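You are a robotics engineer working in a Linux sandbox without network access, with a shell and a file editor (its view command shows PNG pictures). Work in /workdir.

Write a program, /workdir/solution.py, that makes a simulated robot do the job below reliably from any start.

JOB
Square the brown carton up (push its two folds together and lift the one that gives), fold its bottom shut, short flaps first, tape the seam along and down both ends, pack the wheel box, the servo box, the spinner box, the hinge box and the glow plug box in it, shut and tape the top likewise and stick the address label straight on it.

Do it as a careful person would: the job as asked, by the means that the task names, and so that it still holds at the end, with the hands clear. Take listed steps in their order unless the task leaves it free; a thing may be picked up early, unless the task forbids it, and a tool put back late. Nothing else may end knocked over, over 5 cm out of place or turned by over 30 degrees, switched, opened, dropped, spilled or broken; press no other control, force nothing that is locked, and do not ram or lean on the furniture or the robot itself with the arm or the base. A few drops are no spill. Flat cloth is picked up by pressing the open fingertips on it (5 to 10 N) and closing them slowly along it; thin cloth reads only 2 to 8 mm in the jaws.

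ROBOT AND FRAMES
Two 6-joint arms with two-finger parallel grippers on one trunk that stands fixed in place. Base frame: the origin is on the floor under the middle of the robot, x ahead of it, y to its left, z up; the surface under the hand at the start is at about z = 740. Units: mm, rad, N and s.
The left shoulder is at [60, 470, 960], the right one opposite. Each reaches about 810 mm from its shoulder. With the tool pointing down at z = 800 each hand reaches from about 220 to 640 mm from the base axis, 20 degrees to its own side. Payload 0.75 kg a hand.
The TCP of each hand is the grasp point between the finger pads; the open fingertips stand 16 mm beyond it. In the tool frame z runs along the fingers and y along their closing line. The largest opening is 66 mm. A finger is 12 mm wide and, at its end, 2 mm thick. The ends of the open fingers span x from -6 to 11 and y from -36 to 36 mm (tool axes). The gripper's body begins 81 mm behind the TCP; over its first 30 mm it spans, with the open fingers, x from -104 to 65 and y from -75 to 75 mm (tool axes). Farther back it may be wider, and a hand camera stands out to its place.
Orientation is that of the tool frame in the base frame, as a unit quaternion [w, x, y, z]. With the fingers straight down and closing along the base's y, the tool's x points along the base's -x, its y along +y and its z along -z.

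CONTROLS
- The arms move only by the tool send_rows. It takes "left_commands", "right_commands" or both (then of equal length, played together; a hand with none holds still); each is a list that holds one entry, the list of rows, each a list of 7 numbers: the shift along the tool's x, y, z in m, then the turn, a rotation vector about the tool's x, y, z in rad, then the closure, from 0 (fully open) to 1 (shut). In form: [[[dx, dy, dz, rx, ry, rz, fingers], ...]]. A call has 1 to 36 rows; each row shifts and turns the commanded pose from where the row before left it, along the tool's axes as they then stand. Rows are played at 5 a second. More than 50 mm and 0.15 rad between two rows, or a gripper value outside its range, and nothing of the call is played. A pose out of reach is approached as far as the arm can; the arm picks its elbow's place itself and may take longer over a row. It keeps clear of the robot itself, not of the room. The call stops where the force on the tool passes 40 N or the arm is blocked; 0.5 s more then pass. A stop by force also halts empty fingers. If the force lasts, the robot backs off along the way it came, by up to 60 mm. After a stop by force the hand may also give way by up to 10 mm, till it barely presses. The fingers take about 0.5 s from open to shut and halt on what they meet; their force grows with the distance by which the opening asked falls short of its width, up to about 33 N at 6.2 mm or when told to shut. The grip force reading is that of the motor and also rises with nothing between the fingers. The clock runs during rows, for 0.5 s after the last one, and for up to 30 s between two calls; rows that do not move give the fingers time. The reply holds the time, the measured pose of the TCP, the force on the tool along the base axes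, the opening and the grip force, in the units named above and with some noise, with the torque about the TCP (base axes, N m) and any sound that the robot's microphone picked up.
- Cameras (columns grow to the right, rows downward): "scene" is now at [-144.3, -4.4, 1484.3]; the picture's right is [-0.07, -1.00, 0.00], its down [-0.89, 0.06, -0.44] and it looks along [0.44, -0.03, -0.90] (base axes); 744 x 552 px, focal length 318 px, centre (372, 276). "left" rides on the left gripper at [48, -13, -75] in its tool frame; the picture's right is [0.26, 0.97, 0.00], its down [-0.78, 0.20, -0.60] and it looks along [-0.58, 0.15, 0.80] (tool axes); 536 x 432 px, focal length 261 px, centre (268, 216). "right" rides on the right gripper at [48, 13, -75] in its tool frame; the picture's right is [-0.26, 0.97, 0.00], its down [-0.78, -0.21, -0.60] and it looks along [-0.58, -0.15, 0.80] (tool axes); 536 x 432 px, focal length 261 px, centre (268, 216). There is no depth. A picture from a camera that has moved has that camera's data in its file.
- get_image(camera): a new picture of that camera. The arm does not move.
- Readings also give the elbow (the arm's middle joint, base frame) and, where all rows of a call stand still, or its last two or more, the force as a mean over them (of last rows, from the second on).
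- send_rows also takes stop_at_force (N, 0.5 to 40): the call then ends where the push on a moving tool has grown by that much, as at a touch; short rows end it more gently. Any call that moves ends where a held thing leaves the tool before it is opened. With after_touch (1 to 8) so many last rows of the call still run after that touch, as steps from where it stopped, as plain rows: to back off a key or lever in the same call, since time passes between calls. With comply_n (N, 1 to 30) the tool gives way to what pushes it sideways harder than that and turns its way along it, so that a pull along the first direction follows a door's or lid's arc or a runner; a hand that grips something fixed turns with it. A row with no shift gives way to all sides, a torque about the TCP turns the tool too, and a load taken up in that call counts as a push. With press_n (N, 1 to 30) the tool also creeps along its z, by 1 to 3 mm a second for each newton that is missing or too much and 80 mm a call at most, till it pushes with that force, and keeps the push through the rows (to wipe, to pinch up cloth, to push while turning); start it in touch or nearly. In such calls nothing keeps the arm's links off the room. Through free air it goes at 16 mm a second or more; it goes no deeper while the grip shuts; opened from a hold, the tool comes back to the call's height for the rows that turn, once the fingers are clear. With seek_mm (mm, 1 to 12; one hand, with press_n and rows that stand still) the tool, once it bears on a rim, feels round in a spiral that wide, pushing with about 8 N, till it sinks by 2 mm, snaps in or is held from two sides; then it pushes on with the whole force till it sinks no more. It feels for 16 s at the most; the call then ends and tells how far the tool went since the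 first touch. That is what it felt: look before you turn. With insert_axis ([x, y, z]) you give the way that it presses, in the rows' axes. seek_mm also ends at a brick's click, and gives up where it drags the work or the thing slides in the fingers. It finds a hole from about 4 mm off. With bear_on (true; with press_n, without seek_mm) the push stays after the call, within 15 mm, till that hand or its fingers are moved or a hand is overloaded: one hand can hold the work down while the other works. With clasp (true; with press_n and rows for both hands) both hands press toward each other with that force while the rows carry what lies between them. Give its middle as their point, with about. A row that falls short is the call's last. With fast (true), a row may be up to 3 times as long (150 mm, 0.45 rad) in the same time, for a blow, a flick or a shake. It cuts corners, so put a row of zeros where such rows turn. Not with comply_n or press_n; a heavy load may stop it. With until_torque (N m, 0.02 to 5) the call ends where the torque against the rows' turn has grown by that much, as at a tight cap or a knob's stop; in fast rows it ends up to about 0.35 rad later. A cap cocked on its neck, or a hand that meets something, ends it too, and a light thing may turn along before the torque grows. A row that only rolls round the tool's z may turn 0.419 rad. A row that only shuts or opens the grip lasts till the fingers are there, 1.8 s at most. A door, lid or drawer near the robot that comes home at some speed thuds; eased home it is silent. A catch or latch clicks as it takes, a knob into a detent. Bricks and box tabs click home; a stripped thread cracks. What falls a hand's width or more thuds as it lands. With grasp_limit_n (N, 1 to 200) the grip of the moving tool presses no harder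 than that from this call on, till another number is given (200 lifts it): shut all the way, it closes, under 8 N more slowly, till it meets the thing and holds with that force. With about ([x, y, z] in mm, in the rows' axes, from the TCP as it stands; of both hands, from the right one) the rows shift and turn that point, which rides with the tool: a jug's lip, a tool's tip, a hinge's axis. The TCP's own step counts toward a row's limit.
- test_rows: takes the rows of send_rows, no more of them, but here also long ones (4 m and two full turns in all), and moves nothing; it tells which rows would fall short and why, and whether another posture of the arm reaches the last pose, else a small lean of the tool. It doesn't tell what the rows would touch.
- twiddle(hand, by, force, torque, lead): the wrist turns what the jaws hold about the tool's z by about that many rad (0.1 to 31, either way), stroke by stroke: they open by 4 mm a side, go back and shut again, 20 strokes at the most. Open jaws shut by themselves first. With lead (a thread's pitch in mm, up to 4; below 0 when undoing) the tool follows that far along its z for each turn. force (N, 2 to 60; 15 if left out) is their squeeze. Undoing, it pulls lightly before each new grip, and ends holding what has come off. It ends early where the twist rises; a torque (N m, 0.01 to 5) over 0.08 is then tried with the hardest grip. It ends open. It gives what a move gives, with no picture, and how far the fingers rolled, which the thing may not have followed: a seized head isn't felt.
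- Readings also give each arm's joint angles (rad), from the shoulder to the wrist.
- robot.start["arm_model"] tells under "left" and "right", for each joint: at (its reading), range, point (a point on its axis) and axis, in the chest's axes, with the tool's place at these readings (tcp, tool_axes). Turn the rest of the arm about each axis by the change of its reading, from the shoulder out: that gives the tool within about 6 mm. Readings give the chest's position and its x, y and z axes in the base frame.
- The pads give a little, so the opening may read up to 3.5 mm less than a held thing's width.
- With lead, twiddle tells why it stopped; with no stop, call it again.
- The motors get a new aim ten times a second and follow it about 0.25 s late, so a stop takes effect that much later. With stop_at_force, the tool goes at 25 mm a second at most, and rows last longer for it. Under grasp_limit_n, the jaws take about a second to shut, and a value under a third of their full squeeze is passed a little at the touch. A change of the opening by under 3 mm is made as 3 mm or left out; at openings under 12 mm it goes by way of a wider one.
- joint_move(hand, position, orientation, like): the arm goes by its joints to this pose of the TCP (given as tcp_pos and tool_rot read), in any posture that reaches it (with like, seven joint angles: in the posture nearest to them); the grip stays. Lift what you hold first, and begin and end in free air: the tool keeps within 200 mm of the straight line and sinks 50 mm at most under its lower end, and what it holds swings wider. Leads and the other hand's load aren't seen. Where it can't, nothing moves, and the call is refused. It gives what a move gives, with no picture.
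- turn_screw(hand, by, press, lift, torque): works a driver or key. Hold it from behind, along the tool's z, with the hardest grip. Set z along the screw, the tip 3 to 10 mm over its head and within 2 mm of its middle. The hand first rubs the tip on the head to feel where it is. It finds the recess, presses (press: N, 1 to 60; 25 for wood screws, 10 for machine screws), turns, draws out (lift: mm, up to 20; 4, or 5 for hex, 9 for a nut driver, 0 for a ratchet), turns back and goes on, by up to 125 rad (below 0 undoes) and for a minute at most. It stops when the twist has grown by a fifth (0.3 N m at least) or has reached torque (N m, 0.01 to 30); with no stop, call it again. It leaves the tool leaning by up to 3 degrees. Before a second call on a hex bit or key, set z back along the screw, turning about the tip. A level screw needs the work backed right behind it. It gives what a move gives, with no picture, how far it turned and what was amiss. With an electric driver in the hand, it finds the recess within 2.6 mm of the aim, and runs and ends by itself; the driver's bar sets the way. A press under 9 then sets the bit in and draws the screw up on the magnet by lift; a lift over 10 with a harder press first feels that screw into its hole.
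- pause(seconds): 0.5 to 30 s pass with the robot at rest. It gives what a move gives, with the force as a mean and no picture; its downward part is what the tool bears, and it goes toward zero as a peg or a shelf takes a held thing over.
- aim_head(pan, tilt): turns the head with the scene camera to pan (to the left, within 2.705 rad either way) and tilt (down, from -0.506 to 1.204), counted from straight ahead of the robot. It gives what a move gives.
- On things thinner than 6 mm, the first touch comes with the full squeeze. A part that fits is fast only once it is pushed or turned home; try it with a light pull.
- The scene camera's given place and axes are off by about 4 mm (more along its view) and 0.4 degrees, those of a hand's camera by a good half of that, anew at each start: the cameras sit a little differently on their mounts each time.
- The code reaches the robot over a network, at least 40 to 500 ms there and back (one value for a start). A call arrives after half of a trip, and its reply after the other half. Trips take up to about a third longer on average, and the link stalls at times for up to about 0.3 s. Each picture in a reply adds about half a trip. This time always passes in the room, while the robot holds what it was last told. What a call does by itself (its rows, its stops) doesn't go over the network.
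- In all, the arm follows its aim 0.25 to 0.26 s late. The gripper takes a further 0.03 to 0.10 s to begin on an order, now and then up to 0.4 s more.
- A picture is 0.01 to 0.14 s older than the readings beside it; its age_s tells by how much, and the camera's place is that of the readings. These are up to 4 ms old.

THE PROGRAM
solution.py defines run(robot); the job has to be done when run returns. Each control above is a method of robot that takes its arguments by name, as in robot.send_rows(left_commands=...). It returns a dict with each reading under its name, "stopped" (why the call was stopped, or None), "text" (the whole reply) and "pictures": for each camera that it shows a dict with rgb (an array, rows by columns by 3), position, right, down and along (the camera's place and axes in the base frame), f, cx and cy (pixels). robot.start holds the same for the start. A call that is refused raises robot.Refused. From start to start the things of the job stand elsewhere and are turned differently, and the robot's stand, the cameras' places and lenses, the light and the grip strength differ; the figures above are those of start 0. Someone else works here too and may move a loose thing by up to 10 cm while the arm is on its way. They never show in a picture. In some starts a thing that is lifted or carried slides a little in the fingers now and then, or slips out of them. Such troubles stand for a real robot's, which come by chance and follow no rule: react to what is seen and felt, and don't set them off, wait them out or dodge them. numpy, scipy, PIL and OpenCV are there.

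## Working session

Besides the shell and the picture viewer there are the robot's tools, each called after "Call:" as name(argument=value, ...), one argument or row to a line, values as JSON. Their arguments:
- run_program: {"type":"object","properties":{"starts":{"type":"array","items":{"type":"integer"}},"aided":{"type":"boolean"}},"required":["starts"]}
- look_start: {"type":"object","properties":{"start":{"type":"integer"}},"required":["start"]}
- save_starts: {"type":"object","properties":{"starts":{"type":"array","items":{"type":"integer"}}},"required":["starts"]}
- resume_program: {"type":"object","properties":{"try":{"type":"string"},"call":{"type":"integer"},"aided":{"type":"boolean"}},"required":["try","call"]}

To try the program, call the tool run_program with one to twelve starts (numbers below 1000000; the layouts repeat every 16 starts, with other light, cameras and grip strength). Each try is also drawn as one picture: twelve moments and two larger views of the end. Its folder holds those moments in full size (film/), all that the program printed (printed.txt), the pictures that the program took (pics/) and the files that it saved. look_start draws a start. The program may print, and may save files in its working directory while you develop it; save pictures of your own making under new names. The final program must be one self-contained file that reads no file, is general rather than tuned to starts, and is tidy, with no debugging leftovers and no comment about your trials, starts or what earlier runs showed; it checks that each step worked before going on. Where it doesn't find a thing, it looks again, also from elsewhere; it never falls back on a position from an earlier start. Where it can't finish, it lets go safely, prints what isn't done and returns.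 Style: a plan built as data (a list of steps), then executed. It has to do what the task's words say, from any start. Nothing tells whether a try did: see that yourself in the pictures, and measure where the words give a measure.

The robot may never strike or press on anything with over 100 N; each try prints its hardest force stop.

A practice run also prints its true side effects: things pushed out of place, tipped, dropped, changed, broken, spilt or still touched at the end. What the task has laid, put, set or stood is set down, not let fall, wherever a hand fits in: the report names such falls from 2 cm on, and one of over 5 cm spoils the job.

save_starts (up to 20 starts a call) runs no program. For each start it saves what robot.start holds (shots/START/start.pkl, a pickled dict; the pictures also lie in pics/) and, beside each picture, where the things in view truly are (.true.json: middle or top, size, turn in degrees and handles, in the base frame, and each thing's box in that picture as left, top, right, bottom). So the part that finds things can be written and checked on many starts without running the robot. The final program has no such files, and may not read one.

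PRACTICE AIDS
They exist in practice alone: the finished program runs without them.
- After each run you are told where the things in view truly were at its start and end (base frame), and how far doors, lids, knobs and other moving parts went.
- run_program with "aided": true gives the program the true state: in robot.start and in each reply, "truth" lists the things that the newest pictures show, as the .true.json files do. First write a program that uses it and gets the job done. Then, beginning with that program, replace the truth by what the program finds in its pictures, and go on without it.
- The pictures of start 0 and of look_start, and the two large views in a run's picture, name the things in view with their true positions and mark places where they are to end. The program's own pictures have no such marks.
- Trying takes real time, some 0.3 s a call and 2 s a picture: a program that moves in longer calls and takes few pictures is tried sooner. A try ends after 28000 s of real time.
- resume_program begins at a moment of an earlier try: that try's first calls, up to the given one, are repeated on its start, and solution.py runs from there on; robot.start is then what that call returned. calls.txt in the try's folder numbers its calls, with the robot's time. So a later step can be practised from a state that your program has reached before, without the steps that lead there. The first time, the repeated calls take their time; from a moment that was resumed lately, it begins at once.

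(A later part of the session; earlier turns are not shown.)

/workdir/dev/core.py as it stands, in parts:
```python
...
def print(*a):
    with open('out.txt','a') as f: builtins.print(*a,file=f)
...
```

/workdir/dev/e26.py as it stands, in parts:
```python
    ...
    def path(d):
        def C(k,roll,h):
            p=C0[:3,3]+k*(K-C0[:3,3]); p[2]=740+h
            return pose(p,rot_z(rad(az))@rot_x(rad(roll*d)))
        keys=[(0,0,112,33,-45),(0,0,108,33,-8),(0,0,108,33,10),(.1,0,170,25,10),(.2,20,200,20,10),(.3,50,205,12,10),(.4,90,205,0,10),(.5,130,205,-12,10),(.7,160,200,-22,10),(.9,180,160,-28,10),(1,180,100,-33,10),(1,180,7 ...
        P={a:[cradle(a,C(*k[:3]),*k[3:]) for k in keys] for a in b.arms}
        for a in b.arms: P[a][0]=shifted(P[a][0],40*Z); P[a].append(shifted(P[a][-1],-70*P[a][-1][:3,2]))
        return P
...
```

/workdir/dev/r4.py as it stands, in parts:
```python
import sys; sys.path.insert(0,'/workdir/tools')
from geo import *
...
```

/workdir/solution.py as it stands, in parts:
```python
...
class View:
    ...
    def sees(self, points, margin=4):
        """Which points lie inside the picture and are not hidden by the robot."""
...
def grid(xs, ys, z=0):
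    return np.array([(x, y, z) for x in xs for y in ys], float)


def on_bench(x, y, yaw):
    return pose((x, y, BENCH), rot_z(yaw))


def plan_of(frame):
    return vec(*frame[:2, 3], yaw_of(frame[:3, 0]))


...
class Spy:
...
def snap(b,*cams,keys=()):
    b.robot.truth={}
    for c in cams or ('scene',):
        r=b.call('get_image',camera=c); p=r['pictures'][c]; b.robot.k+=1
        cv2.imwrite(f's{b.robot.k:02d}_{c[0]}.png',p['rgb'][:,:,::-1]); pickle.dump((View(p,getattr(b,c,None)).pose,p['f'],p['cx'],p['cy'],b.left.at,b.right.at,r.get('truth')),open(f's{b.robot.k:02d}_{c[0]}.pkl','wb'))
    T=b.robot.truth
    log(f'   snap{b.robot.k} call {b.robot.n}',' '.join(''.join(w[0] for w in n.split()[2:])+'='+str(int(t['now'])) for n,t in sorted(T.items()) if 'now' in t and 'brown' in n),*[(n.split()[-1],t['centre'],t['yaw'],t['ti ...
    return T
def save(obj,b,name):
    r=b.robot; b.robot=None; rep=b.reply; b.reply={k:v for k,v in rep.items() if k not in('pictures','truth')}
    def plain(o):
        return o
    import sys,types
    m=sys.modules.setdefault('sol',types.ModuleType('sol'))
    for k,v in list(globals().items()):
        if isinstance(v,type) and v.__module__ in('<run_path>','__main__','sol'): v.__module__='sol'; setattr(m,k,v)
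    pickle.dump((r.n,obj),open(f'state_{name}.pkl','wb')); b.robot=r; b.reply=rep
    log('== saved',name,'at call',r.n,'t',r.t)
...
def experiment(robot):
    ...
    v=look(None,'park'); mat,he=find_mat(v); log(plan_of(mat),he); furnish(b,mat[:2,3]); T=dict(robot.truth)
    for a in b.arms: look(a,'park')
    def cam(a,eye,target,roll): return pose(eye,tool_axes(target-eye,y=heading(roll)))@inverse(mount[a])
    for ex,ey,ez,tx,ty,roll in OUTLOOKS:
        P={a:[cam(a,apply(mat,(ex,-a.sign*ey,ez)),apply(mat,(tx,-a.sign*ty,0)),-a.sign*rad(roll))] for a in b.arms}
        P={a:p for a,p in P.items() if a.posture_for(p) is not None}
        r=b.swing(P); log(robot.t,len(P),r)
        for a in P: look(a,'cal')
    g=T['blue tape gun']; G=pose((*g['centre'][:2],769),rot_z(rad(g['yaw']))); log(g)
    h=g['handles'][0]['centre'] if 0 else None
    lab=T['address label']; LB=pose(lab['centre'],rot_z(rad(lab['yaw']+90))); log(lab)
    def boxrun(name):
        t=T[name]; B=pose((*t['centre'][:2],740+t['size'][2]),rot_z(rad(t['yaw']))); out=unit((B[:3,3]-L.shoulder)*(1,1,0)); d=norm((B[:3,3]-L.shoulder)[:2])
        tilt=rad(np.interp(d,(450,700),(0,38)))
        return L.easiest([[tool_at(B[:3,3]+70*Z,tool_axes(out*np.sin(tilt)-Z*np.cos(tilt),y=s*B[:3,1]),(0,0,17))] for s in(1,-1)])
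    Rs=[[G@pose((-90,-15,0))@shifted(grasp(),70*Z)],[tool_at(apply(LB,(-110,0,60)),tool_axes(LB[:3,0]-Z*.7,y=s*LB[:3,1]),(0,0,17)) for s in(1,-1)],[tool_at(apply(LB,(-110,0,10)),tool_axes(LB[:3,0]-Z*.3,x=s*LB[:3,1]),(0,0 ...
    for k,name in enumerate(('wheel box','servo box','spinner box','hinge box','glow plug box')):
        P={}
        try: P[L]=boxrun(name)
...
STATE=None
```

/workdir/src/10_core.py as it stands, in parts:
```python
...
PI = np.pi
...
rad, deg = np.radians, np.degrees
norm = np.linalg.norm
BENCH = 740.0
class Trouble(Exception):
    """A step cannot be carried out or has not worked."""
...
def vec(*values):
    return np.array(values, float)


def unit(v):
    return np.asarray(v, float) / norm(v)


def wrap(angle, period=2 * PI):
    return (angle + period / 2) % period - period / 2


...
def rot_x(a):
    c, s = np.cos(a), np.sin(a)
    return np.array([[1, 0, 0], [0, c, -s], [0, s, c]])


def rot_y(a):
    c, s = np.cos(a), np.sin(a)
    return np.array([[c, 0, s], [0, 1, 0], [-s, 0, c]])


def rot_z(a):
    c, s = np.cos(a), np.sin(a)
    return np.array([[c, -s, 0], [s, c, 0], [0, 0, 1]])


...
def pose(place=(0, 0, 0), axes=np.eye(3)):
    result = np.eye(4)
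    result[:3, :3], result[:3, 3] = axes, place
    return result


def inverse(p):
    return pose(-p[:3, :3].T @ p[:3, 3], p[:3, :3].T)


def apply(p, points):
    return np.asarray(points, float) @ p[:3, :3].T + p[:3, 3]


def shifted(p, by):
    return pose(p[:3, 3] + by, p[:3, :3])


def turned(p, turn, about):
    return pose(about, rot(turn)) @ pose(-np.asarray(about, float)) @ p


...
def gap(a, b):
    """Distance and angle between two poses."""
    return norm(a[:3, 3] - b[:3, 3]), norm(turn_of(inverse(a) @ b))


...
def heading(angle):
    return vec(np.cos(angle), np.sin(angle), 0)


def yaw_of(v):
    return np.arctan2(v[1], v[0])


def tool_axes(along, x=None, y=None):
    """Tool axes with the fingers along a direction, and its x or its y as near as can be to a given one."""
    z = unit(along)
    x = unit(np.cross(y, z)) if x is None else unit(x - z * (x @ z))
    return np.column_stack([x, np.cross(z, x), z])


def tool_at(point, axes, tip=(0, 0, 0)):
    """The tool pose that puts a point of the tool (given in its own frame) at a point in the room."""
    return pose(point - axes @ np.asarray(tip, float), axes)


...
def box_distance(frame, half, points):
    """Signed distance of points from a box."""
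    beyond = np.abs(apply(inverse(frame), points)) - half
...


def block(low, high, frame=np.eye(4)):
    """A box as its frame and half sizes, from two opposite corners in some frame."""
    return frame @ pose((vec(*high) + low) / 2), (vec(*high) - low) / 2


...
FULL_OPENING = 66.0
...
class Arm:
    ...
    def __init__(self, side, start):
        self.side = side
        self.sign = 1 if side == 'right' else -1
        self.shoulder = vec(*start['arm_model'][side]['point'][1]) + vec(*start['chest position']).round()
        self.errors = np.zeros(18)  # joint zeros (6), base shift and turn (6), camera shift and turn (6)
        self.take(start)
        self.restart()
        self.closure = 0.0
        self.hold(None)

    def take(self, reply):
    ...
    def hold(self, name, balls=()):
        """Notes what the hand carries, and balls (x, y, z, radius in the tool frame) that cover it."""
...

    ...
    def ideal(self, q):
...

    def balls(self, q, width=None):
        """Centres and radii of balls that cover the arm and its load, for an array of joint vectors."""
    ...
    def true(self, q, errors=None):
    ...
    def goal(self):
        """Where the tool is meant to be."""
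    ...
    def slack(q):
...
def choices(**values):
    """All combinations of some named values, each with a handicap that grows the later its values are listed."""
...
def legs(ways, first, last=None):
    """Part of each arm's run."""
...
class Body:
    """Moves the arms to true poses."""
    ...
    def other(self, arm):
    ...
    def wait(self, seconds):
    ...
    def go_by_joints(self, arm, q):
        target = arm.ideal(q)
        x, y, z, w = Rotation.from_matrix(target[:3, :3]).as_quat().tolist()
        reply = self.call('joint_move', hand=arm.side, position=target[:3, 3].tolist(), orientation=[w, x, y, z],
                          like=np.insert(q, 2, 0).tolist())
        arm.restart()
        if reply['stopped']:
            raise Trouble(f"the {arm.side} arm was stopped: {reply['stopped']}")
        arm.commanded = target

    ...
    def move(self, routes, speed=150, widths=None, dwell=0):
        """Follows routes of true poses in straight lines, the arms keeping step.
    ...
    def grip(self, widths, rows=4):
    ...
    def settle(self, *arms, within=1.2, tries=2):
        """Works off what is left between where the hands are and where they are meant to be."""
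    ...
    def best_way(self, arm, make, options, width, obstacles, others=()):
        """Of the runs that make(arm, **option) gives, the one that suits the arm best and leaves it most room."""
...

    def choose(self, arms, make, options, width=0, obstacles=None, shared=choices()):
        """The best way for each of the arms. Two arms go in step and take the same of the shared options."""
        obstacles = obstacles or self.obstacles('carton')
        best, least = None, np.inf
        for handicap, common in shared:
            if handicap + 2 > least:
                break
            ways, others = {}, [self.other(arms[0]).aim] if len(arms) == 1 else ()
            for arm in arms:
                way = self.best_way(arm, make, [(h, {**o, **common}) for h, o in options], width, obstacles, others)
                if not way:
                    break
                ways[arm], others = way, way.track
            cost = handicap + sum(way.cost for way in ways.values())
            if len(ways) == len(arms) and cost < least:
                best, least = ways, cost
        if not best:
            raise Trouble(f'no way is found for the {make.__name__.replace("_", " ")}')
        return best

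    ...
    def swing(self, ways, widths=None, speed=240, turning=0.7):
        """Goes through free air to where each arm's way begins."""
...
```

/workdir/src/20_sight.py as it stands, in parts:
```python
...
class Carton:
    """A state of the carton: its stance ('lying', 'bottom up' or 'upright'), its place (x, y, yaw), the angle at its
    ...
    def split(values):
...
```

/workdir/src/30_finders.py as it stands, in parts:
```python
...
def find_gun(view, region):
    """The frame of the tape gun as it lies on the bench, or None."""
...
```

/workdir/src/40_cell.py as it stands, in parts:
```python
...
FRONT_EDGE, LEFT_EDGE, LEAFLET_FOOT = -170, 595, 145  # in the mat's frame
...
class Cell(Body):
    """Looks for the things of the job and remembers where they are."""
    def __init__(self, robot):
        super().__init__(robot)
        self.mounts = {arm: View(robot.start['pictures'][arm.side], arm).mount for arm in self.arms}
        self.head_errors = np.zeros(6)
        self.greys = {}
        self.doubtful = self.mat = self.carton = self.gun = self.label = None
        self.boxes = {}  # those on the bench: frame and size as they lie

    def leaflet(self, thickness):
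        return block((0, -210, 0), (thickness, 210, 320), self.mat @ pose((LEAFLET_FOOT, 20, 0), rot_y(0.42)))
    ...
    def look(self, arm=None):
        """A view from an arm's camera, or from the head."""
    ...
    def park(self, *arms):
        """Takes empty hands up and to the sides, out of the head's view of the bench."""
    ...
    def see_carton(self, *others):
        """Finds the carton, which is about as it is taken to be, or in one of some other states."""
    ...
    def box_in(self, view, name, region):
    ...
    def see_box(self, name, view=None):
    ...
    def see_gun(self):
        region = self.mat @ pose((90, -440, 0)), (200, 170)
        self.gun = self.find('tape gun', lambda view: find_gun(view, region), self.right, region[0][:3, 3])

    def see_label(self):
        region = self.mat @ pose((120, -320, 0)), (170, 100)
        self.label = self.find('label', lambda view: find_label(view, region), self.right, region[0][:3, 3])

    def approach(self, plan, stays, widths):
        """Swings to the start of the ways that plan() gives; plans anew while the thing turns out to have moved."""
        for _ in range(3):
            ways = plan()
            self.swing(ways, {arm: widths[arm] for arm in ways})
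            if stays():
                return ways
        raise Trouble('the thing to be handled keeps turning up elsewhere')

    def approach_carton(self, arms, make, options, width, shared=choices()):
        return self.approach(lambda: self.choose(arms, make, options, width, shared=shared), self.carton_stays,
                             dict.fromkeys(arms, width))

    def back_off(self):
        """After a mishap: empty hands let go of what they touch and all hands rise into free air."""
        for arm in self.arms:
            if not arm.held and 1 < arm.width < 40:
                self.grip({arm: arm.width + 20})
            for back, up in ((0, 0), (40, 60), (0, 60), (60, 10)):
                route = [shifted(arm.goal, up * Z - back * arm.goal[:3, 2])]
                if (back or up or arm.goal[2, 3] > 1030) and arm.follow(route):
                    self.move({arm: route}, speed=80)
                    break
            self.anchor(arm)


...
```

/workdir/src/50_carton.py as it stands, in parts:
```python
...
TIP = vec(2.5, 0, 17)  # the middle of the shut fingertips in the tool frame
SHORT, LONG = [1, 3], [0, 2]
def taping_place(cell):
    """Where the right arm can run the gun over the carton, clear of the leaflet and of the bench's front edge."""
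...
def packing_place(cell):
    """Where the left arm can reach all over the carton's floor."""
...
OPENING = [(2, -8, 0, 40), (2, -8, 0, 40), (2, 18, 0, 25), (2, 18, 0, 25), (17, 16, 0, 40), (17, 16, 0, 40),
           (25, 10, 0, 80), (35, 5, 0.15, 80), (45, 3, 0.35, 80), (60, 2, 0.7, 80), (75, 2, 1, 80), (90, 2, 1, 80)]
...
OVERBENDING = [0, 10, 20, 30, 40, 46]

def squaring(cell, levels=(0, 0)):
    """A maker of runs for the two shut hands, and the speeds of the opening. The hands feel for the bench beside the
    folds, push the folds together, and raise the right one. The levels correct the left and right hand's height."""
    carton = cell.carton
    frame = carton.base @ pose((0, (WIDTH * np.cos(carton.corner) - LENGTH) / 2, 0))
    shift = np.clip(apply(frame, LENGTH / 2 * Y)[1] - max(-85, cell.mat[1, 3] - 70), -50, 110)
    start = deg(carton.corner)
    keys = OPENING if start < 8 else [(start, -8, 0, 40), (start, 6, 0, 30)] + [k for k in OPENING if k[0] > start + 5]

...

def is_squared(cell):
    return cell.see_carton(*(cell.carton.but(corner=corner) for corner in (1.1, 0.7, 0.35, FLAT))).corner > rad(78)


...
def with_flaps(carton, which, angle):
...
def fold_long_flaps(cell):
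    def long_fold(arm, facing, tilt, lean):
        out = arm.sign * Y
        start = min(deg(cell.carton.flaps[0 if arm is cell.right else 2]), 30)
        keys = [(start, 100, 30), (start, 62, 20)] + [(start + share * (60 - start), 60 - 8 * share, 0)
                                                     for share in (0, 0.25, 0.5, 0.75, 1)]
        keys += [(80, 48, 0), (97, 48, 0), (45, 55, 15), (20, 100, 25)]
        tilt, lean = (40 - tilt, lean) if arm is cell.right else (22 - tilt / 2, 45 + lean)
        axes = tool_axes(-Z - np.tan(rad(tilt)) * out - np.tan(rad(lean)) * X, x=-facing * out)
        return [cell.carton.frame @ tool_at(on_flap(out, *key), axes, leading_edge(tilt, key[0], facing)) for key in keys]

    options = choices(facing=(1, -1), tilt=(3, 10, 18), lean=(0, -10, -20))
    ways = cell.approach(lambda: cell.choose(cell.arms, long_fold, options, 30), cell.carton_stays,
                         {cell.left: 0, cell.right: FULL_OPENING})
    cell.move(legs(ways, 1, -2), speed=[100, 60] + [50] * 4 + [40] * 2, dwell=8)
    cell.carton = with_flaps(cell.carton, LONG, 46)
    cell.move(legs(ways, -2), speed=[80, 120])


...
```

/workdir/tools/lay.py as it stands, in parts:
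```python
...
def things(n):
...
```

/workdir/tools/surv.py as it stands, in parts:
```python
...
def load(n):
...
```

```bash
cd /workdir; python3 - <<'E'
s=open('src/40_cell.py').read()
a=s.index("    def approach(self"); b=s.index("    def back_off")
s=s[:a]+'''    def approach(self, arms, make, options, width, shared=choices(), stays=None, touched=('carton',)):
        """Swings to the start of the best ways and looks whether the thing to be handled (the carton, unless another
        look is given) stays where it was. Plans anew if not. Returns the ways, with their runs brought up to date."""
        for _ in range(3):
            ways = self.choose(arms, make, options, width, self.obstacles(*touched), shared)
            self.swing(ways, {arm: width for arm in arms if not arm.held})
            if (stays or self.carton_stays)():
                return {arm: way._replace(run=make(arm, **way.option)) for arm, way in ways.items()}
        raise Trouble(f'the {touched[0]} keeps turning up elsewhere')

'''+s[b:]
s=s.replace("        self.boxes = {}  # those on the bench: frame and size as they lie\n","        self.boxes = {}  # those on the bench: frame and size as they lie\n        self.grasp = None  # the tool's pose in the frame of what a hand holds\n")
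open('src/40_cell.py','w').write(s)
s=open('src/10_core.py').read()
s=s.replace("def choose(self, arms, make, options, width=0, obstacles=None, shared=choices()):","def choose(self, arms, make, options, width, obstacles, shared=choices()):").replace("        obstacles = obstacles or self.obstacles('carton')\n","")
s=s.replace("        self.hold(None)\n","        self.hold(None)\n")
open('src/10_core.py','w').write(s)
s=open('src/50_carton.py').read()
s=s.replace("approach_carton","approach")
a=s.index("def squaring(cell"); b=s.index("def is_squared")
s=s[:a]+'''def opening_keys(carton):
    start = deg(carton.corner)
    return OPENING if start < 8 else [(start, -8, 0, 40), (start, 6, 0, 30)] + [k for k in OPENING if k[0] > start + 5]


def squaring(cell):
    """A maker of runs for the two shut hands. They feel for the bench beside the folds, push the folds together,
    raise the right one and bend the carton on. The level corrects a hand's height."""
    def push_on_the_folds(arm, offset, skew, facing, level=0):
        carton = cell.carton
        frame = carton.base @ pose((0, (WIDTH * np.cos(carton.corner) - LENGTH) / 2, 0))
        shift = np.clip(apply(frame, LENGTH / 2 * Y)[1] - max(-85, cell.mat[1, 3] - 70), -50, 110)

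        def tip(left, right):
            y, z, tilt = left if arm is cell.left else right
            along = rot_z(rad(skew)) @ vec(0, arm.sign * np.sin(rad(tilt)), -np.cos(rad(tilt)))
            return frame @ tool_at(vec(offset, y, z + level), tool_axes(along, x=facing * heading(rad(skew))),
                                   TIP + 2 * arm.sign * facing * Y)

        def opened(angle, press, share):
            fold = vec(-share * shift - WIDTH * np.cos(rad(angle)), CARD + WIDTH * np.sin(rad(angle)))
            push = press * unit(vec(LENGTH - share * shift, CARD) - fold) + (0, 2 * (angle < 20))
            return tip((LENGTH - share * shift - press, np.interp(angle, (17, 30, 45), (1.5, 5, 9)),
                        np.interp(angle, (60, 90), (31, 43))), (*(fold + push), np.interp(angle, (45, 90), (40, 55))))

        def bent(angle, out=0, up=0):
            return tip((LENGTH * np.cos(rad(angle)) + 1.5 + out - shift, LENGTH * np.sin(rad(angle)) + 17.5 + up,
                        np.interp(angle, (0, 20), (45, 60))), (-1.5 - out - shift, WIDTH + 4.5 + 0.6 * up, 60))

        side, rise = -WIDTH * np.cos(carton.corner) - 12, WIDTH * np.sin(carton.corner)
        heights = ((60, 60), (-4, -4), (7, 16)) if carton.corner < rad(8) else [(z, z + rise) for z in (60, 7, 7)]
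        run = [tip((LENGTH + 12, left, 31), (side, right, 40)) for left, right in heights]
        run += [opened(*key[:3]) for key in opening_keys(carton)]
        run += [bent(angle) for angle in OVERBENDING + OVERBENDING[-2:0:-1]]
        return run + [bent(2, 3, -4), bent(0, 20, 6), bent(0, 50, 46)]

    return push_on_the_folds


SQUARING_OPTIONS = choices(facing=(1, -1), skew=(0, -15, 15, -30, 30))
SQUARING_SHARED = choices(offset=(0, -18, 18, -34, 34))


def square_up(cell):
    make = squaring(cell)
    ways = cell.approach(cell.arms, make, SQUARING_OPTIONS, 0, SQUARING_SHARED)
    cell.move(legs(ways, 1, 2), speed=60, dwell=2)
    runs = {}
    for arm, way in ways.items():
        touch = apply(arm.at, TIP + 2 * arm.sign * way.option['facing'] * Y)[2] - BENCH - 2.2
        runs[arm] = make(arm, **way.option, level=np.clip(touch, -6, 8) if cell.carton.corner < rad(8) else 0)
    speeds = [60] + [key[3] for key in opening_keys(cell.carton)] + [50, 50, 50, 70, 70, 70]
    middle = np.mean([apply(run[-2], TIP) for run in runs.values()], 0)
    middle -= ways[cell.left].option['offset'] * cell.carton.base[:3, 0]
    cell.move({arm: run[2:2 + len(speeds)] for arm, run in runs.items()}, speeds)
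    cell.carton = Carton('lying', (*middle[:2], cell.carton.plan[2]), rad(86))
    cell.wait(16)
    cell.move({arm: run[2 + len(speeds):] for arm, run in runs.items()}, speed=85)


'''+s[b:]
s=s.replace('''    options = choices(facing=(1, -1), tilt=(3, 10, 18), lean=(0, -10, -20))
    ways = cell.approach(lambda: cell.choose(cell.arms, long_fold, options, 30), cell.carton_stays,
                         {cell.left: 0, cell.right: FULL_OPENING})
''','''    ways = cell.approach(cell.arms, long_fold, choices(facing=(1, -1), tilt=(3, 10, 18), lean=(0, -10, -20)), 0)
''')
open('src/50_carton.py','w').write(s)
E
cat > src/60_tape.py <<'E'
# ---------------------------------------------------------------- taping

ROLLER, NOSE, HELD_AT = vec(237, -32, 0), vec(245, -34, -29), vec(50, 0, 0)  # in the gun's frame
GUN_BALLS = np.array([(-45, 0, 0, 20), (-15, 0, 0, 20), (15, 0, 0, 20), (50, 0, 0, 24), (131, 27, 0, 58),
                      (180, 0, 0, 36), (210, -18, 0, 32), (235, -30, 0, 28)], float)

# The roller's way in the carton's frame: along the seam, height, and the gun's forward lean in degrees.
# It lies inside the carton by as much as the soft arm needs to press the tape on.
UP_THE_END = [(-160, 20, 0), (-138, -11, 0), (-122, -11, 0), (-104, -11, 0), (-104, -11, 0), (-104, 14, 0), (-104, 34, 0)]
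ONTO_THE_TOP = [(-104, 52, 0), (-104, 52, 0), (-95, 52, 3), (-75, 51, 10), (-50, 51, 15)]
ALONG_THE_SEAM = [(0, 51, 20), (50, 51, 25), (90, 52, 30), (108, 56, 35), (130, 62, 45), (145, 62, 58), (147, 49, 65)]
DOWN_THE_END = [(130, 46, 68), (102, 46, 68), (102, 46, 68), (100, 24, 68), (100, 4, 68), (100, -14, 68)]
CUTTING = [(112, -14, 55), (122, -14, 40), (135, -14, 32), (165, -14, 32), (190, 24, 20), (170, 104, 20)]


def gun_at(frame, along, height, lean):
    return frame @ tool_at(vec(along, 0, height), np.column_stack([-Z, -X, Y]) @ rot_z(rad(lean)), ROLLER)


def gun_ready(carton):
    """Where the gun hangs nose down beside the carton."""
    return gun_at(carton.base, -160, 215, 0)


def strip(carton, keys):
    """The gun's poses along part of a strip. Low down it leans less, to keep the hand above the robot's stand."""
    return [gun_at(carton.frame, along, height,
                   min(lean, np.interp(carton.frame[2, 3] + height - BENCH, (38, 95), (57, 68))))
            for along, height, lean in keys]


def raising(gun, end):
    """The gun's poses as it is tipped up on its nose, so that it does not twist in the fingers, and then lifted."""
    yaw, nose = yaw_of(gun[:3, 0]), apply(gun, NOSE)
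    poses = [tool_at(nose - 1.2 * dip * heading(yaw), rot_z(yaw) @ rot_y(rad(dip)), NOSE) for dip in (0, 15, 30, 45)]
    first, last, turn = apply(poses[-1], HELD_AT), apply(end, HELD_AT), (yaw_of(end[:3, 2]) - yaw) % (2 * PI)
    for share, dip, rise in ((0, 53, 0.3), (0.15, 58, 0.6), (0.3, 65, 0.9), (0.45, 70, 1), (0.6, 75, 1), (0.8, 85, 1),
                             (1, 90, 1)):
        place = first + (last - first) * (share ** 1.5, share ** 1.5, rise)
        poses.append(tool_at(place, rot_z(yaw + share * turn) @ rot_y(rad(dip)), HELD_AT))
    return poses


def gun_grasp(tilt):
    return tool_at(HELD_AT - 19 * Z, tool_axes((np.sin(rad(tilt)), 0, -np.cos(rad(tilt))), y=-Y), 17 * Z)


def take_gun(cell):
    arm = cell.right

    def work_with_the_gun(_, tilt):
        grasp = gun_grasp(tilt)
        poses = raising(cell.gun, gun_ready(cell.carton)) + strip(
            cell.carton, UP_THE_END[1::4] + ONTO_THE_TOP[::4] + ALONG_THE_SEAM[3::3] + DOWN_THE_END[1::4] + CUTTING[2:])
        return ([cell.gun @ shifted(grasp, by) for by in (vec(-50, 0, 125), 70 * Z)] + [gun @ grasp for gun in poses])

    def gun_stays():
        before = cell.gun
        cell.gun = find_gun(cell.look(arm), (before @ pose(ROLL_MIDDLE), (120, 120)))
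        if cell.gun is None:
            cell.gun = before
            cell.see_gun()
        distance, angle = gap(before, cell.gun)
        return distance < 20 and angle < 0.15

    cell.see_gun()
    way = cell.approach([arm], work_with_the_gun, choices(tilt=(30, 23, 37, 16)), 50, stays=gun_stays,
                        touched=('gun handle', 'gun head', 'carton'))[arm]
    cell.move({arm: way.run[1]})
    cell.settle(arm)
    cell.move({arm: way.run[2]}, speed=90, dwell=1)
    cell.grip({arm: 0})
    if not 17 < arm.width < 27:
        raise Trouble('the fingers have missed the handle')
    cell.grasp = gun_grasp(way.option['tilt'])
    arm.hold('tape gun', np.c_[apply(inverse(cell.grasp), GUN_BALLS[:, :3]), GUN_BALLS[:, 3]])
    cell.move({arm: way.run[3:13]}, speed=[100] * 3 + [150] * 7)


def holds_gun(cell):
    return cell.right.held == 'tape gun' and 17 < cell.right.width < 27


def tape_seam(cell):
    """The left hand holds the flaps shut while the gun runs up one end, along the seam and down the other end."""
    left, right = cell.arms

    def roll(keys, speed=35):
        cell.move({right: [gun @ cell.grasp for gun in strip(cell.carton, keys)]}, speed)

    def hold_both_flaps(_, tilt, facing):
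        axes = tool_axes(-Z - np.tan(rad(tilt)) * X, y=facing * Y)
        return [cell.carton.frame @ tool_at(vec(55, 0, z), axes, TIP + 8.5 * facing * X) for z in (124, 99, 36)]

    def hold_beside_the_seam(_, lean):
        axes = tool_axes((-lean, 1, -1), x=Y)
        return [cell.carton.frame @ tool_at(vec(30, -56, z), axes, TIP - 8.5 * X) for z in (100, 34)]

    holding = cell.approach([left], hold_both_flaps, choices(tilt=(50, 42, 34), facing=(1, -1)), FULL_OPENING)
    cell.move(legs(holding, 1), speed=50)
    cell.carton = with_flaps(cell.carton, LONG, 90)
    cell.move({right: gun_ready(cell.carton) @ cell.grasp})
    roll(UP_THE_END[:1], 120)
    cell.settle(right)
    cell.heard = ''
    roll(UP_THE_END[1:], [70] + [35] * 5)
    cell.tape_begun = 'rip' in cell.heard
    roll(ONTO_THE_TOP)
    cell.move({left: shifted(left.goal, vec(0, 20, 60))})
    holding = cell.choose([left], hold_beside_the_seam, choices(lean=(0.6, 0.9, 1.2)), 0, cell.obstacles('carton'))
    cell.swing(holding, {left: 0})
    cell.move(legs(holding, 1), speed=50)
    roll(ALONG_THE_SEAM + DOWN_THE_END + CUTTING[:-1], [45] * 7 + [35] * 9 + [60] * 2)
    cell.move(legs(holding, 0, 1))
    cell.park(left)
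    roll(CUTTING[-1:], 150)
    cell.move({right: gun_ready(cell.carton) @ cell.grasp})


def is_taped(cell):
    """Whether tape shows, by its stronger colour, all along the seam and down the end that faces the head."""
    carton, view = cell.see_carton(), cell.look()
    top, end = LONG_HINGE + CARD, LENGTH / 2 + CARD
    spots = np.array([(x, 0, top) for x in range(-95, 96, 19)] + [(end, 0, top - depth) for depth in (14, 22, 30)])
    on, beside = (np.mean([view.at(apply(carton.frame, spots + y * Y), view.saturation) for y in offsets], 0)
                  for offsets in ((-9, 9), (-48, 48)))
    return cell.tape_begun and (on > 1.2 * beside)[view.sees(apply(carton.frame, spots))].all()


def return_gun(cell):
    arm = cell.right
    if arm.held:
        poses = [gun @ cell.grasp for gun in raising(cell.gun, gun_ready(cell.carton))]
        cell.move({arm: poses[::-1]}, speed=[150] * 8 + [100] * 3)
        cell.grip({arm: 50})
        arm.hold(None)
        cell.move({arm: shifted(arm.goal, 110 * Z)})


def gun_is_back(cell):
    before = cell.gun
    cell.see_gun()
    distance, angle = gap(before, cell.gun)
    return not cell.right.held and distance < 30 and angle < rad(15)
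E
cat > src/70_boxes.py <<'E'
# ---------------------------------------------------------------- the boxes

# Where each box goes: along the seam, and on which side of it. The tall ones stay clear of the short flaps' sweep.
SLOTS = {'wheel box': (64, 1), 'servo box': (3, 1), 'spinner box': (8, -1), 'hinge box': (-62, 1),
         'glow plug box': (-62, -1)}
PACKING_GRASPS = choices(quarter=(0, 2))
ANY_GRASPS = choices(quarter=(0, 2, 1, 3), pitch=(17, 30, 40), skew=(0, 18, -18), roll=(0, 14, -14))


def across(lie, quarter):
    return lie[1 - quarter % 2]


def box_grasp(lie, quarter=0, pitch=17, skew=0, roll=0):
    """The tool's pose in a box's frame: turned by some quarters, pitched about the closing line, and askew."""
    lowest = 3.5 + 8.5 * np.sin(rad(pitch)) + (across(lie, quarter) / 2 + 10) * np.sin(rad(abs(roll)))
    height = max(lie[2] - 20, lowest)
    ahead = 10 if lie[0] > 80 else (lie[2] - height) / 2 * np.tan(rad(pitch - 17))
    axes = rot_z(rad(skew)) @ rot_x(rad(roll)) @ tool_axes((-np.sin(rad(pitch)), 0, -np.cos(rad(pitch))), x=X)
    return pose(axes=rot_z(quarter * PI / 2)) @ tool_at(vec(-ahead, 0, height), axes, TIP)


def picking(frame, lie, **grasp):
    """From where the hand looks at a box, where it grasps it, and the box lifted over its neighbours."""
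    if across(lie, grasp['quarter']) + 7 * bool(grasp.get('skew')) > 59:
        return []
    at = frame @ box_grasp(lie, **grasp)
    return [shifted(at, -85 * at[:3, 2]), shifted(at, -40 * at[:3, 2]), at, shifted(at, 50 * Z)]


def can_be_packed_from(cell, name, frame):
    """Whether the hand can take a box that lies there in the way that packing needs."""
    lie = cell.boxes[name][1]
    packing = Carton('upright', packing_place(cell), flaps=rad([-50, 0, -50, 0]))
    obstacles = {**cell.obstacles(name), 'carton': (cell.carton if cell.carton.stance == 'upright' else packing).bounds}
    way = cell.best_way(cell.left, lambda _, **grasp: picking(frame, lie, **grasp), PACKING_GRASPS, lie[1] + 16, obstacles)
    return way is not None and way.cost < 13


def pick_box(cell, name, make, options, shared=choices()):
    """Grasps a box by the best of the runs that begin with its picking. Returns the way."""
    arm = cell.left

    def box_stays():
        before, lie = cell.boxes[name]
        found = cell.box_in(cell.look(arm), name, (before, (130, 130)))
        if found and np.array_equal(found[1], lie):
            cell.boxes[name] = found
        else:
            cell.see_box(name)
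        frame, now = cell.boxes[name]
        turn = wrap(plan_of(frame)[2] - plan_of(before)[2], PI)
        cell.boxes[name] = on_bench(*frame[:2, 3], plan_of(before)[2] + turn), now
        return norm(frame[:2, 3] - before[:2, 3]) < 14 and abs(turn) < 0.2 and np.array_equal(now, lie)

    way = cell.approach([arm], make, options, cell.boxes[name][1][1] + 16, shared, box_stays, (name,))[arm]
    width = across(cell.boxes[name][1], way.option['quarter'])
    cell.move({arm: way.run[1]}, widths={arm: width + 20})
    cell.settle(arm)
    cell.move({arm: way.run[2]}, speed=60, dwell=1)
    cell.grip({arm: 0})
    if abs(arm.width + 2 - width) > 5:
        raise Trouble(f'the fingers have missed the {name}')
    return way


def set_down(cell, width):
    """Opens the fingers a little, after making sure that the box is still between them."""
    arm = cell.left
    name, held = arm.held, abs(arm.width + 2 - width) < 5
    cell.grip({arm: width + 7})
    arm.hold(None)
    if not held:
        raise Trouble(f'the {name} has left the fingers on the way')


def room_needed(cell):
    """Balls (centres, radii) that cover where the carton will stand, and where the left hand goes to square it up."""
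    taping, packing = on_bench(*taping_place(cell)), on_bench(*packing_place(cell))
    centres = np.vstack([apply(taping, [(0, 0, 20)]), apply(packing, grid((-55, 0, 55), (-20, 20), 20))])
    radii = vec(160, *[105] * 6)
    if cell.carton.stance == 'lying':
        ways = cell.choose(cell.arms, squaring(cell), SQUARING_OPTIONS, 0, cell.obstacles('carton', *BOXES), SQUARING_SHARED)
        hand, sizes = cell.left.balls(ways[cell.left].track, 0)
        centres, radii = np.vstack([centres, *hand]), np.r_[radii, np.tile(sizes + 8, len(hand))]
    return centres, radii


def is_clear(cell, name, frame, room):
    lie = cell.boxes[name][1]
    gaps = box_distance(*block(lie * (-0.5, -0.5, 0), lie * (0.5, 0.5, 1), frame), room[0]) - room[1]
    return gaps.min() > 0 and can_be_packed_from(cell, name, frame)


def free_spots(cell, name, room, count=5):
    """The nearest frames to which a box can be moved."""
    (frame, lie), shoulder = cell.boxes[name], cell.left.shoulder
    places = apply(cell.mat, grid(np.arange(FRONT_EDGE + 45, 160, 22), np.arange(LEFT_EDGE - 45, 200, -22), 10))
    reach = norm((places - shoulder)[:, :2], axis=1)
    gaps = np.min([box_distance(*box, places) for box in cell.obstacles('bench', name).values()], axis=0)
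    usable = (reach > 230) & (reach < 540) & (gaps > lie[1] / 2 + 30) & (gaps > lie[0] / 2 + 12)
    effort = norm(places - frame[:3, 3], axis=1) + 3 * np.maximum(0, lie[0] / 2 + 40 - gaps)
    spots = []
    for place in places[usable][np.argsort(effort[usable])]:
        spot = on_bench(*place[:2], plan_of(frame)[2] + yaw_of(place - shoulder) - yaw_of(frame[:3, 3] - shoulder))
        if all(gap(spot, other)[0] > 40 for other in spots) and is_clear(cell, name, shifted(spot, -12 * Y), room):
            spots.append(spot)
        if len(spots) == count:
            break
    return spots


def move_aside(cell, name, room):
    arm, spots = cell.left, free_spots(cell, name, room)

    def carry_aside(_, spot, quarter, pitch, skew, roll):
        frame, lie = cell.boxes[name]
        run = picking(frame, lie, quarter=quarter, pitch=pitch, skew=skew, roll=roll)
        down = spot @ shifted(box_grasp(lie, quarter, pitch), np.sin(rad(abs(roll))) * across(lie, quarter) / 2 * Z)
        return run and run + [shifted(down, 50 * Z), down, shifted(down, -70 * down[:3, 2])]

    way = pick_box(cell, name, carry_aside, ANY_GRASPS, choices(spot=spots))
    lie = cell.boxes[name][1]
    arm.hold(name)
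    cell.move({arm: way.run[3:6]}, speed=[100, 150, 60], dwell=1)
    set_down(cell, across(lie, way.option['quarter']))
    cell.boxes[name] = way.option['spot'], lie
    cell.move({arm: way.run[6]})


def make_room(cell):
    """Moves aside the boxes that are in the way of the carton, or that lie too far off to be packed from there."""
    room = room_needed(cell)
    for name in sorted(cell.boxes, key=lambda name: cell.boxes[name][0][1, 3]):
        if not is_clear(cell, name, cell.boxes[name][0], room):
            move_aside(cell, name, room)


def has_room(cell):
    cell.park(cell.left)
    view, room = cell.look(), room_needed(cell)
    for name in cell.boxes:
        cell.see_box(name, view)
    return all(is_clear(cell, name, frame, (room[0], room[1] - 8)) for name, (frame, _) in cell.boxes.items())


def pack(cell, name):
    arm, (along, side) = cell.left, SLOTS[name]

    def grasp_for_packing(_, quarter):
        return picking(*cell.boxes[name], quarter=quarter)

    def lowering_into_the_carton(_):
        base, lean = cell.carton.base, np.sign(along) * rad(15) * (abs(along) > 30)
        slot = base @ pose((along, side * (21 if lie[0] > 80 else 35), 7 if lean else 5), rot_z(-side * PI / 2))
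        slot = turned(slot, -lean * base[:3, 1], apply(base, (along - np.sign(along) * lie[1] / 2, 0, 7)))
        down = slot @ box_grasp(lie)
        return [base @ pose((0.3 * along, 15, 222), tool_axes(-Z, x=-side * Y)), shifted(down, -85 * down[:3, 2]),
                shifted(down, -40 * down[:3, 2]), down]

    if not can_be_packed_from(cell, name, cell.boxes[name][0]):
        move_aside(cell, name, room_needed(cell))
    way = pick_box(cell, name, grasp_for_packing, PACKING_GRASPS)
    lie = cell.boxes.pop(name)[1]
    arm.hold(name, [(0, 0, 20, norm(lie[:2]) / 2)])
    cell.move({arm: shifted(way.run[2], 120 * Z)})
    cell.see_carton()
    way = cell.approach([arm], lowering_into_the_carton, choices(), lie[1])[arm]
    cell.move({arm: way.run[1:]}, speed=[150, 120, 50], dwell=1)
    set_down(cell, lie[1])
    cell.move({arm: way.run[2::-1]})


def is_packed(cell, name):
    """Whether the box was set down in the carton; if not, it is found again."""
    if name in cell.boxes:
        cell.see_box(name)
    return name not in cell.boxes
E
cat > src/90_plan.py <<'E'
# ---------------------------------------------------------------- the plan

Step = namedtuple('Step', 'name act check details', defaults=[()])
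TRIES = 3


def closing(end, deepest, hold):
    return [Step(f'fold the short {end} flaps', fold_short_flaps, short_flaps_are_in, (deepest, hold)),
            Step(f'fold the long {end} flaps', fold_long_flaps, long_flaps_are_in),
            Step(f'take the tape gun for the {end}', take_gun, holds_gun),
            Step(f'tape the {end}', tape_seam, is_taped),
            Step(f'put the tape gun back after the {end}', return_gun, gun_is_back)]


PLAN = [Step('survey the bench', survey, lambda cell: cell.head_errors.any()),
        Step('find the things', find_things, lambda cell: cell.doubtful is not None),
        Step('make room for the carton', make_room, has_room),
        Step('square the carton up', square_up, is_squared),
        Step('stand it bottom up', stand_up, is_stood_up),
        *closing('bottom', 172, 6),
        Step('turn the carton over', turn_over, is_upright),
        Step('spread its long flaps', spread_long_flaps, long_flaps_are_out),
        *(Step(f'pack the {name}', pack, is_packed, (name,)) for name in SLOTS),
        Step('bring the carton back for taping', bring_to_taping, is_at_taping),
        *closing('top', 155, 20),
        Step('take the hands clear', Cell.park, lambda cell: True)]


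def carry_out(cell, step):
    """Does a step and checks it, a few times if need be. Returns what was amiss in the end, or None."""
    for _ in range(TRIES):
        amiss = 'it has not worked'
        try:
            try:
                step.act(cell, *step.details)
            except Trouble as trouble:
                amiss = str(trouble)
                cell.back_off()
            if step.check(cell, *step.details):
                return None
        except Trouble as trouble:
            amiss = str(trouble)
    return amiss


def run(robot):
    cell = Cell(robot)
    for number, step in enumerate(PLAN):
        amiss = carry_out(cell, step)
        if amiss:
            print(f'Could not {step.name}: {amiss}.')
            print('Not done:', '; '.join(step.name for step in PLAN[number:]))
            return
E
sed -i "s/        self.grasp = None  # the tool's pose in the frame of what a hand holds/&\n        self.tape_begun = False/" src/40_cell.py
cat > dev/harness.py <<'E'

# ================= development harness =================
import pickle, builtins, base64, traceback, zlib, time, sys, types
np.set_printoptions(precision=1, suppress=True, linewidth=200)
def log(*a):
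    with open('out.txt','a') as f: builtins.print(*a,file=f)
def register():
    m=sys.modules.setdefault('sol',types.ModuleType('sol'))
    for k,v in list(globals().items()):
        if isinstance(v,type) and v.__module__ in('<run_path>','__main__','sol'): v.__module__='sol'; setattr(m,k,v)
class Spy:
    def __init__(s,robot): s.r=robot; s.start=robot.start; s.Refused=robot.Refused; s.n=0; s.truth={}; s.k=0; s.t=0; s.step=''; s.last=robot.start
    def __getattr__(s,name):
        f=getattr(s.r,name)
        def g(**kw):
            r=f(**kw)
            if name!='test_rows': s.n+=1
            if 't' in r: s.t=r['t']; s.last=r
            if name=='get_image': s.truth={t['name']:t for t in r.get('truth',[])}; s.pic=r['pictures'][kw['camera']]
            extra=[l for l in r['text'].split('\n') if not l.startswith(('t:','left_','right_','left joints','right joints','chest','head','stops so','taken'))]
            if extra and name!='test_rows': log('     TEXT',s.n,[e[:200] for e in extra])
            return r
        return g
VERB=[1]
_play=Body.play
def _p(self,tracks,widths=None):
    goals={a:a.true(t[-1]) for a,t in tracks.items()}
    try: _play(self,tracks,widths)
    finally:
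      if VERB[0]: log(f'    m {self.robot.n:3d} {self.robot.t:4.0f}s',*[f"{a.side[0]}{g[:3,3].round().astype(int)} e{a.at[:3,3]-g[:3,3]} {deg(gap(a.at,g)[1]):.1f} F{vec(*self.robot.last[a.side+'_ft_force']).round().astype(int)} w{a.width}" for a,g in goals.items()])
Body.play=_p
_choose=Body.choose
def _c(self,arms,make,options,width,obstacles,shared=choices()):
    ways=_choose(self,arms,make,options,width,obstacles,shared)
    for a,w in ways.items():
        g=self.gaps(a,w.track,width,obstacles,ways[self.other(a)].track if len(ways)>1 else [self.other(a).aim])
        log('   way',make.__name__,a.side[0],{k:(plan_of(v).round() if np.ndim(v) else v) for k,v in w.option.items()},'cost %.1f'%w.cost,'slack %.2f q5 %.2f q3 %.2f'%(a.slack(w.track),np.abs(w.track[:,4]).min(),w.track[:,2].min()),{k:round(v) for k,v in g.items() if v<12 and k!='bench'})
    return ways
Body.choose=_c
def truth_line(T):
    s=' '.join(''.join(w[0] for w in n.split()[2:])+'='+str(int(t['now'])) for n,t in sorted(T.items()) if 'now' in t and 'brown' in n)
    for n in('brown carton','brown carton inside'):
        if n in T: s+=f" {n[-3:]}{T[n].get('centre') or T[n].get('top')} {T[n]['yaw']} {T[n].get('tilt')}"
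    return s
_look=Cell.look
def _l(self,arm=None):
    v=_look(self,arm); r=self.robot; r.k+=1; p=r.pic; cam=arm.side if arm else 'scene'
    if hasattr(r,'r') and r.step!='survey the bench' or not arm:
        f=f'v{r.k:03d}{cam[0]}'; cv2.imwrite(f+'.png',p['rgb'][:,:,::-1],[cv2.IMWRITE_PNG_COMPRESSION,1])
        pickle.dump(dict(pose=v.pose,f=p['f'],cx=p['cx'],cy=p['cy'],balls=v.balls,screens=v.screens,grey=self.greys.get(cam),truth=r.truth,step=r.step,call=r.n,mat=self.mat,at=[a.at for a in self.arms],grasp=self.grasp,
            carton=self.carton and (self.carton.stance,self.carton.plan,self.carton.corner,self.carton.flaps)),open(f+'.pkl','wb'))
        log('    look',f,r.n,truth_line(r.truth) if not arm else '')
    return v
Cell.look=_l
_see=Cell.see_carton
def _s(self,*o):
    c=_see(self,*o); log('   carton',c.stance,c.plan[:2].round(),'az %.0f corner %.0f'%(deg(c.plan[2]),deg(c.corner)),deg(c.flaps).round(),'sup %.2f'%c.support); return c
Cell.see_carton=_s
_init=Trouble.__init__
def _t(self,*a): log('  TROUBLE',*a); _init(self,*a)
Trouble.__init__=_t
def save(cell,name,number=0):
    r=cell.robot; cell.robot=None; register()
    d=cell.doubtful; cell.doubtful=None if d is None else d.astype('u1')
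    pickle.dump((r.n,number,r.k,cell),open(f'state_{name}.pkl','wb')); cell.robot=r; cell.doubtful=d
def begin(robot):
    if not STATE: return Cell(robot),0
    register(); robot.n,number,robot.k,cell=pickle.loads(zlib.decompress(base64.b64decode(STATE))); cell.robot=robot
    if cell.doubtful is not None: cell.doubtful=np.float32(cell.doubtful)
    for k,v in vars(Cell.__new__(Cell)).items(): cell.__dict__.setdefault(k,v)
    return cell,number
def steps(cell,first,last=99):
    for number,step in list(enumerate(PLAN))[first:last]:
        r=cell.robot; r.step=step.name; log(f'== {number} {step.name} (call {r.n}, {r.t:.0f}s, cpu {time.process_time():.0f})')
        def check(*a,step=step):
            ok=step.check(*a)
            if not ok: log('  CHECK FAILED',step.name)
            return ok
        amiss=carry_out(cell,step._replace(check=check))
        if amiss: log('GAVE UP',step.name,amiss); return False
        save(cell,f'{number+1:02d}',number+1)
    log('END',cell.robot.n,'%.0fs'%cell.robot.t); return True
def experiment(cell,number): steps(cell,number,LAST)
def run(robot):
    try: experiment(*begin(Spy(robot)))
    except Exception: log(traceback.format_exc())
E
cat > tools/build.py <<'E'
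# build.py [last=N] [exp=dev/x.py] [runs/X/state_NN.pkl] -> solution.py = src + harness (+ experiment, + embedded state)
# build.py final -> solution.py = src/*.py
import sys,glob,base64,zlib,ast,pickletools
s='\n\n'.join(open(f).read() for f in sorted(glob.glob('/workdir/src/*.py')))
A=sys.argv[1:]; opt=dict(a.split('=') for a in A if '=' in a); st=[a for a in A if a.endswith('.pkl')]
if 'final' not in A:
    s+=open('/workdir/dev/harness.py').read()+(open(opt['exp']).read() if 'exp' in opt else '')+'\nLAST=%s\n'%opt.get('last',99)
    if st:
        raw=open(st[0],'rb').read(); s+='STATE=%r\n'%base64.b64encode(zlib.compress(raw)).decode()
        print('call',next(a for o,a,p in pickletools.genops(raw) if o.name.startswith('BININT')))
    else: s+='STATE=None\n'
ast.parse(s); open(opt.get('out','/workdir/solution.py'),'w').write(s)
E
cat > tools/dry.py <<'E'
# dry.py [layouts...]: kinematic dry run of the plan with perfect perception; prints chosen ways and troubles
import sys,os,pickle,subprocess,time
sys.path.insert(0,'/workdir/tools'); from surv import load,MATS,START
subprocess.run(['python3','/workdir/tools/build.py','out=/tmp/dry_%d.py'%os.getpid()]); os.chdir('/tmp')
G={'__name__':'sol'}; exec(open('/tmp/dry_%d.py'%os.getpid()).read(),G); globals().update({k:v for k,v in G.items() if k not in('load','__name__')})
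LOG=[]; G['log']=lambda *a:LOG.append(' '.join(map(str,a))); G['save']=lambda *a:None
def put(a,q): a.aim=a.joints=np.array(q); a.read_pose=a.ideal(q)
def play(self,tracks,widths=None):
    n=max(len(t) for t in tracks.values()); self.robot.t+=n*.2+.8
    for a,t in tracks.items():
        t=np.array(t); j=np.abs(np.diff(t,axis=0,prepend=[a.aim])).max()
        if j>.4: LOG.append(f'   JUMP {a.side} {j:.2f}')
        put(a,t[-1]); w=(widths or {}).get(a)
        if w is not None:
            a.width=min(66,float(np.ravel(w)[-1]))
            if a.width==0 and n==4:
                tip=apply(a.goal,TIP); a.width=2.5
                for k,(f,lie) in self.boxes.items():
                    if norm(tip-f[:3,3])<45: a.width=lie[int(abs(a.goal[:3,1]@f[:3,1])>.7)]-2
                if norm(tip-apply(self.gun,HELD_AT))<30: a.width=21.6
def call(self,c,**k):
    self.robot.t+=k.get('seconds',0)
def byj(self,a,q): put(a,q); LOG.append('   joint_move '+a.side); self.robot.t+=2
Body.play=play; Body.call=call; Body.go_by_joints=byj; Body.settle=lambda *a,**k:None
Cell.look=lambda s,a=None:None; Cell.see_carton=lambda s,*a:s.carton; Cell.carton_stays=lambda s:True
Cell.see_box=Cell.see_gun=Cell.see_label=lambda *a:None; Cell.box_in=lambda s,v,n,r:s.boxes[n]
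G['find_gun']=G['find_label']=lambda *a:None
def layout(n):
    from lay import things
    try: T=load(n)[2]
    except Exception: T={**load({7:2,11:2,13:2}[n])[2],**things(n)}
    class Rb: start=START(n); Refused=KeyError; n=0; t=0; k=0
    c=Cell(Rb()); c.mat=on_bench(*MATS[n],0); t=things(n)['brown carton']
    c.carton=Carton('lying',(*(vec(*t['centre'])+75*heading(rad(t['yaw'])))[:2],rad(t['yaw']+90)),FLAT)
    for k in BOXES: c.boxes[k]=on_bench(*things(n)[k]['centre'][:2],rad(things(n)[k]['yaw'])),BOXES[k][0]
    t=T.get('blue tape gun',{}); c.gun=pose(t['handles'][0],rot_z(rad(t['yaw']))) if 'handles' in t and n not in(7,11,13) else pose(vec(*MATS[n],0)+(-53,-458,769),rot_z(rad(5)))
    t=T['address label']; c.label=pose(t['centre'],rot_z(rad(t['yaw']+90))); c.park(); return c
if __name__=='__main__':
  first,last=eval(os.environ.get('STEPS','2,99')); LIM=float(os.environ.get('LIM',9))
  for n in map(int,sys.argv[1:]) if sys.argv[1:] else range(16):
    c=layout(n); t0=time.process_time(); print(f'##### {n} mat',MATS[n],'gun',plan_of(c.gun).round(1)); 
    for k,s in list(enumerate(PLAN))[first:last]:
        LOG.clear(); t1=time.process_time(); ok=True
        try: s.act(c,*s.details)
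        except Trouble: ok=False
        for l in LOG:
            if 'way' not in l[:7] or float(l.split('cost ')[1].split()[0])>LIM or 'aside' in l: print(k,l.replace("'","").replace('array',''))
        if not ok: break
    print('   sim %.0fs cpu %.0fs'%(c.robot.t,time.process_time()-t0))
E
cd tools; LIM=0 python3 dry.py 2
```

```text
Traceback (most recent call last):
  File "/workdir/tools/dry.py", line 30, in layout
    try: T=load(n)[2]
           ~~~~^^^
  File "/workdir/tools/surv.py", line 9, in load
    for a in A.values(): put(a,pose((330,-a.sign*(470 if n in(0,3) else 420),1070),tool_axes(-Z,x=-X)))
                         ~~~^^^^^^^^^^^^^^^^^^^^^^^^^^^^^^^^^^^^^^^^^^^^^^^^^^^^^^^^^^^^^^^^^^^^^^^^^^^
  File "/workdir/tools/surv.py", line 7, in put
    q=a.posture_for([P]); q=min([wrap(k) for k in a.postures(P)],key=lambda k:-a.slack(k)) if q is None else q
      ^^^^^^^^^^^^^
AttributeError: 'Arm' object has no attribute 'posture_for'

During handling of the above exception, another exception occurred:

Traceback (most recent call last):
  File "/workdir/tools/dry.py", line 41, in <module>
    c=layout(n); t0=time.process_time(); print(f'##### {n} mat',MATS[n],'gun',plan_of(c.gun).round(1));
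  File "/workdir/tools/dry.py", line 31, in layout
    except Exception: T={**load({7:2,11:2,13:2}[n])[2],**things(n)}
                                ~~~~~~~~~~~~~~~^^^
KeyError: 2
```

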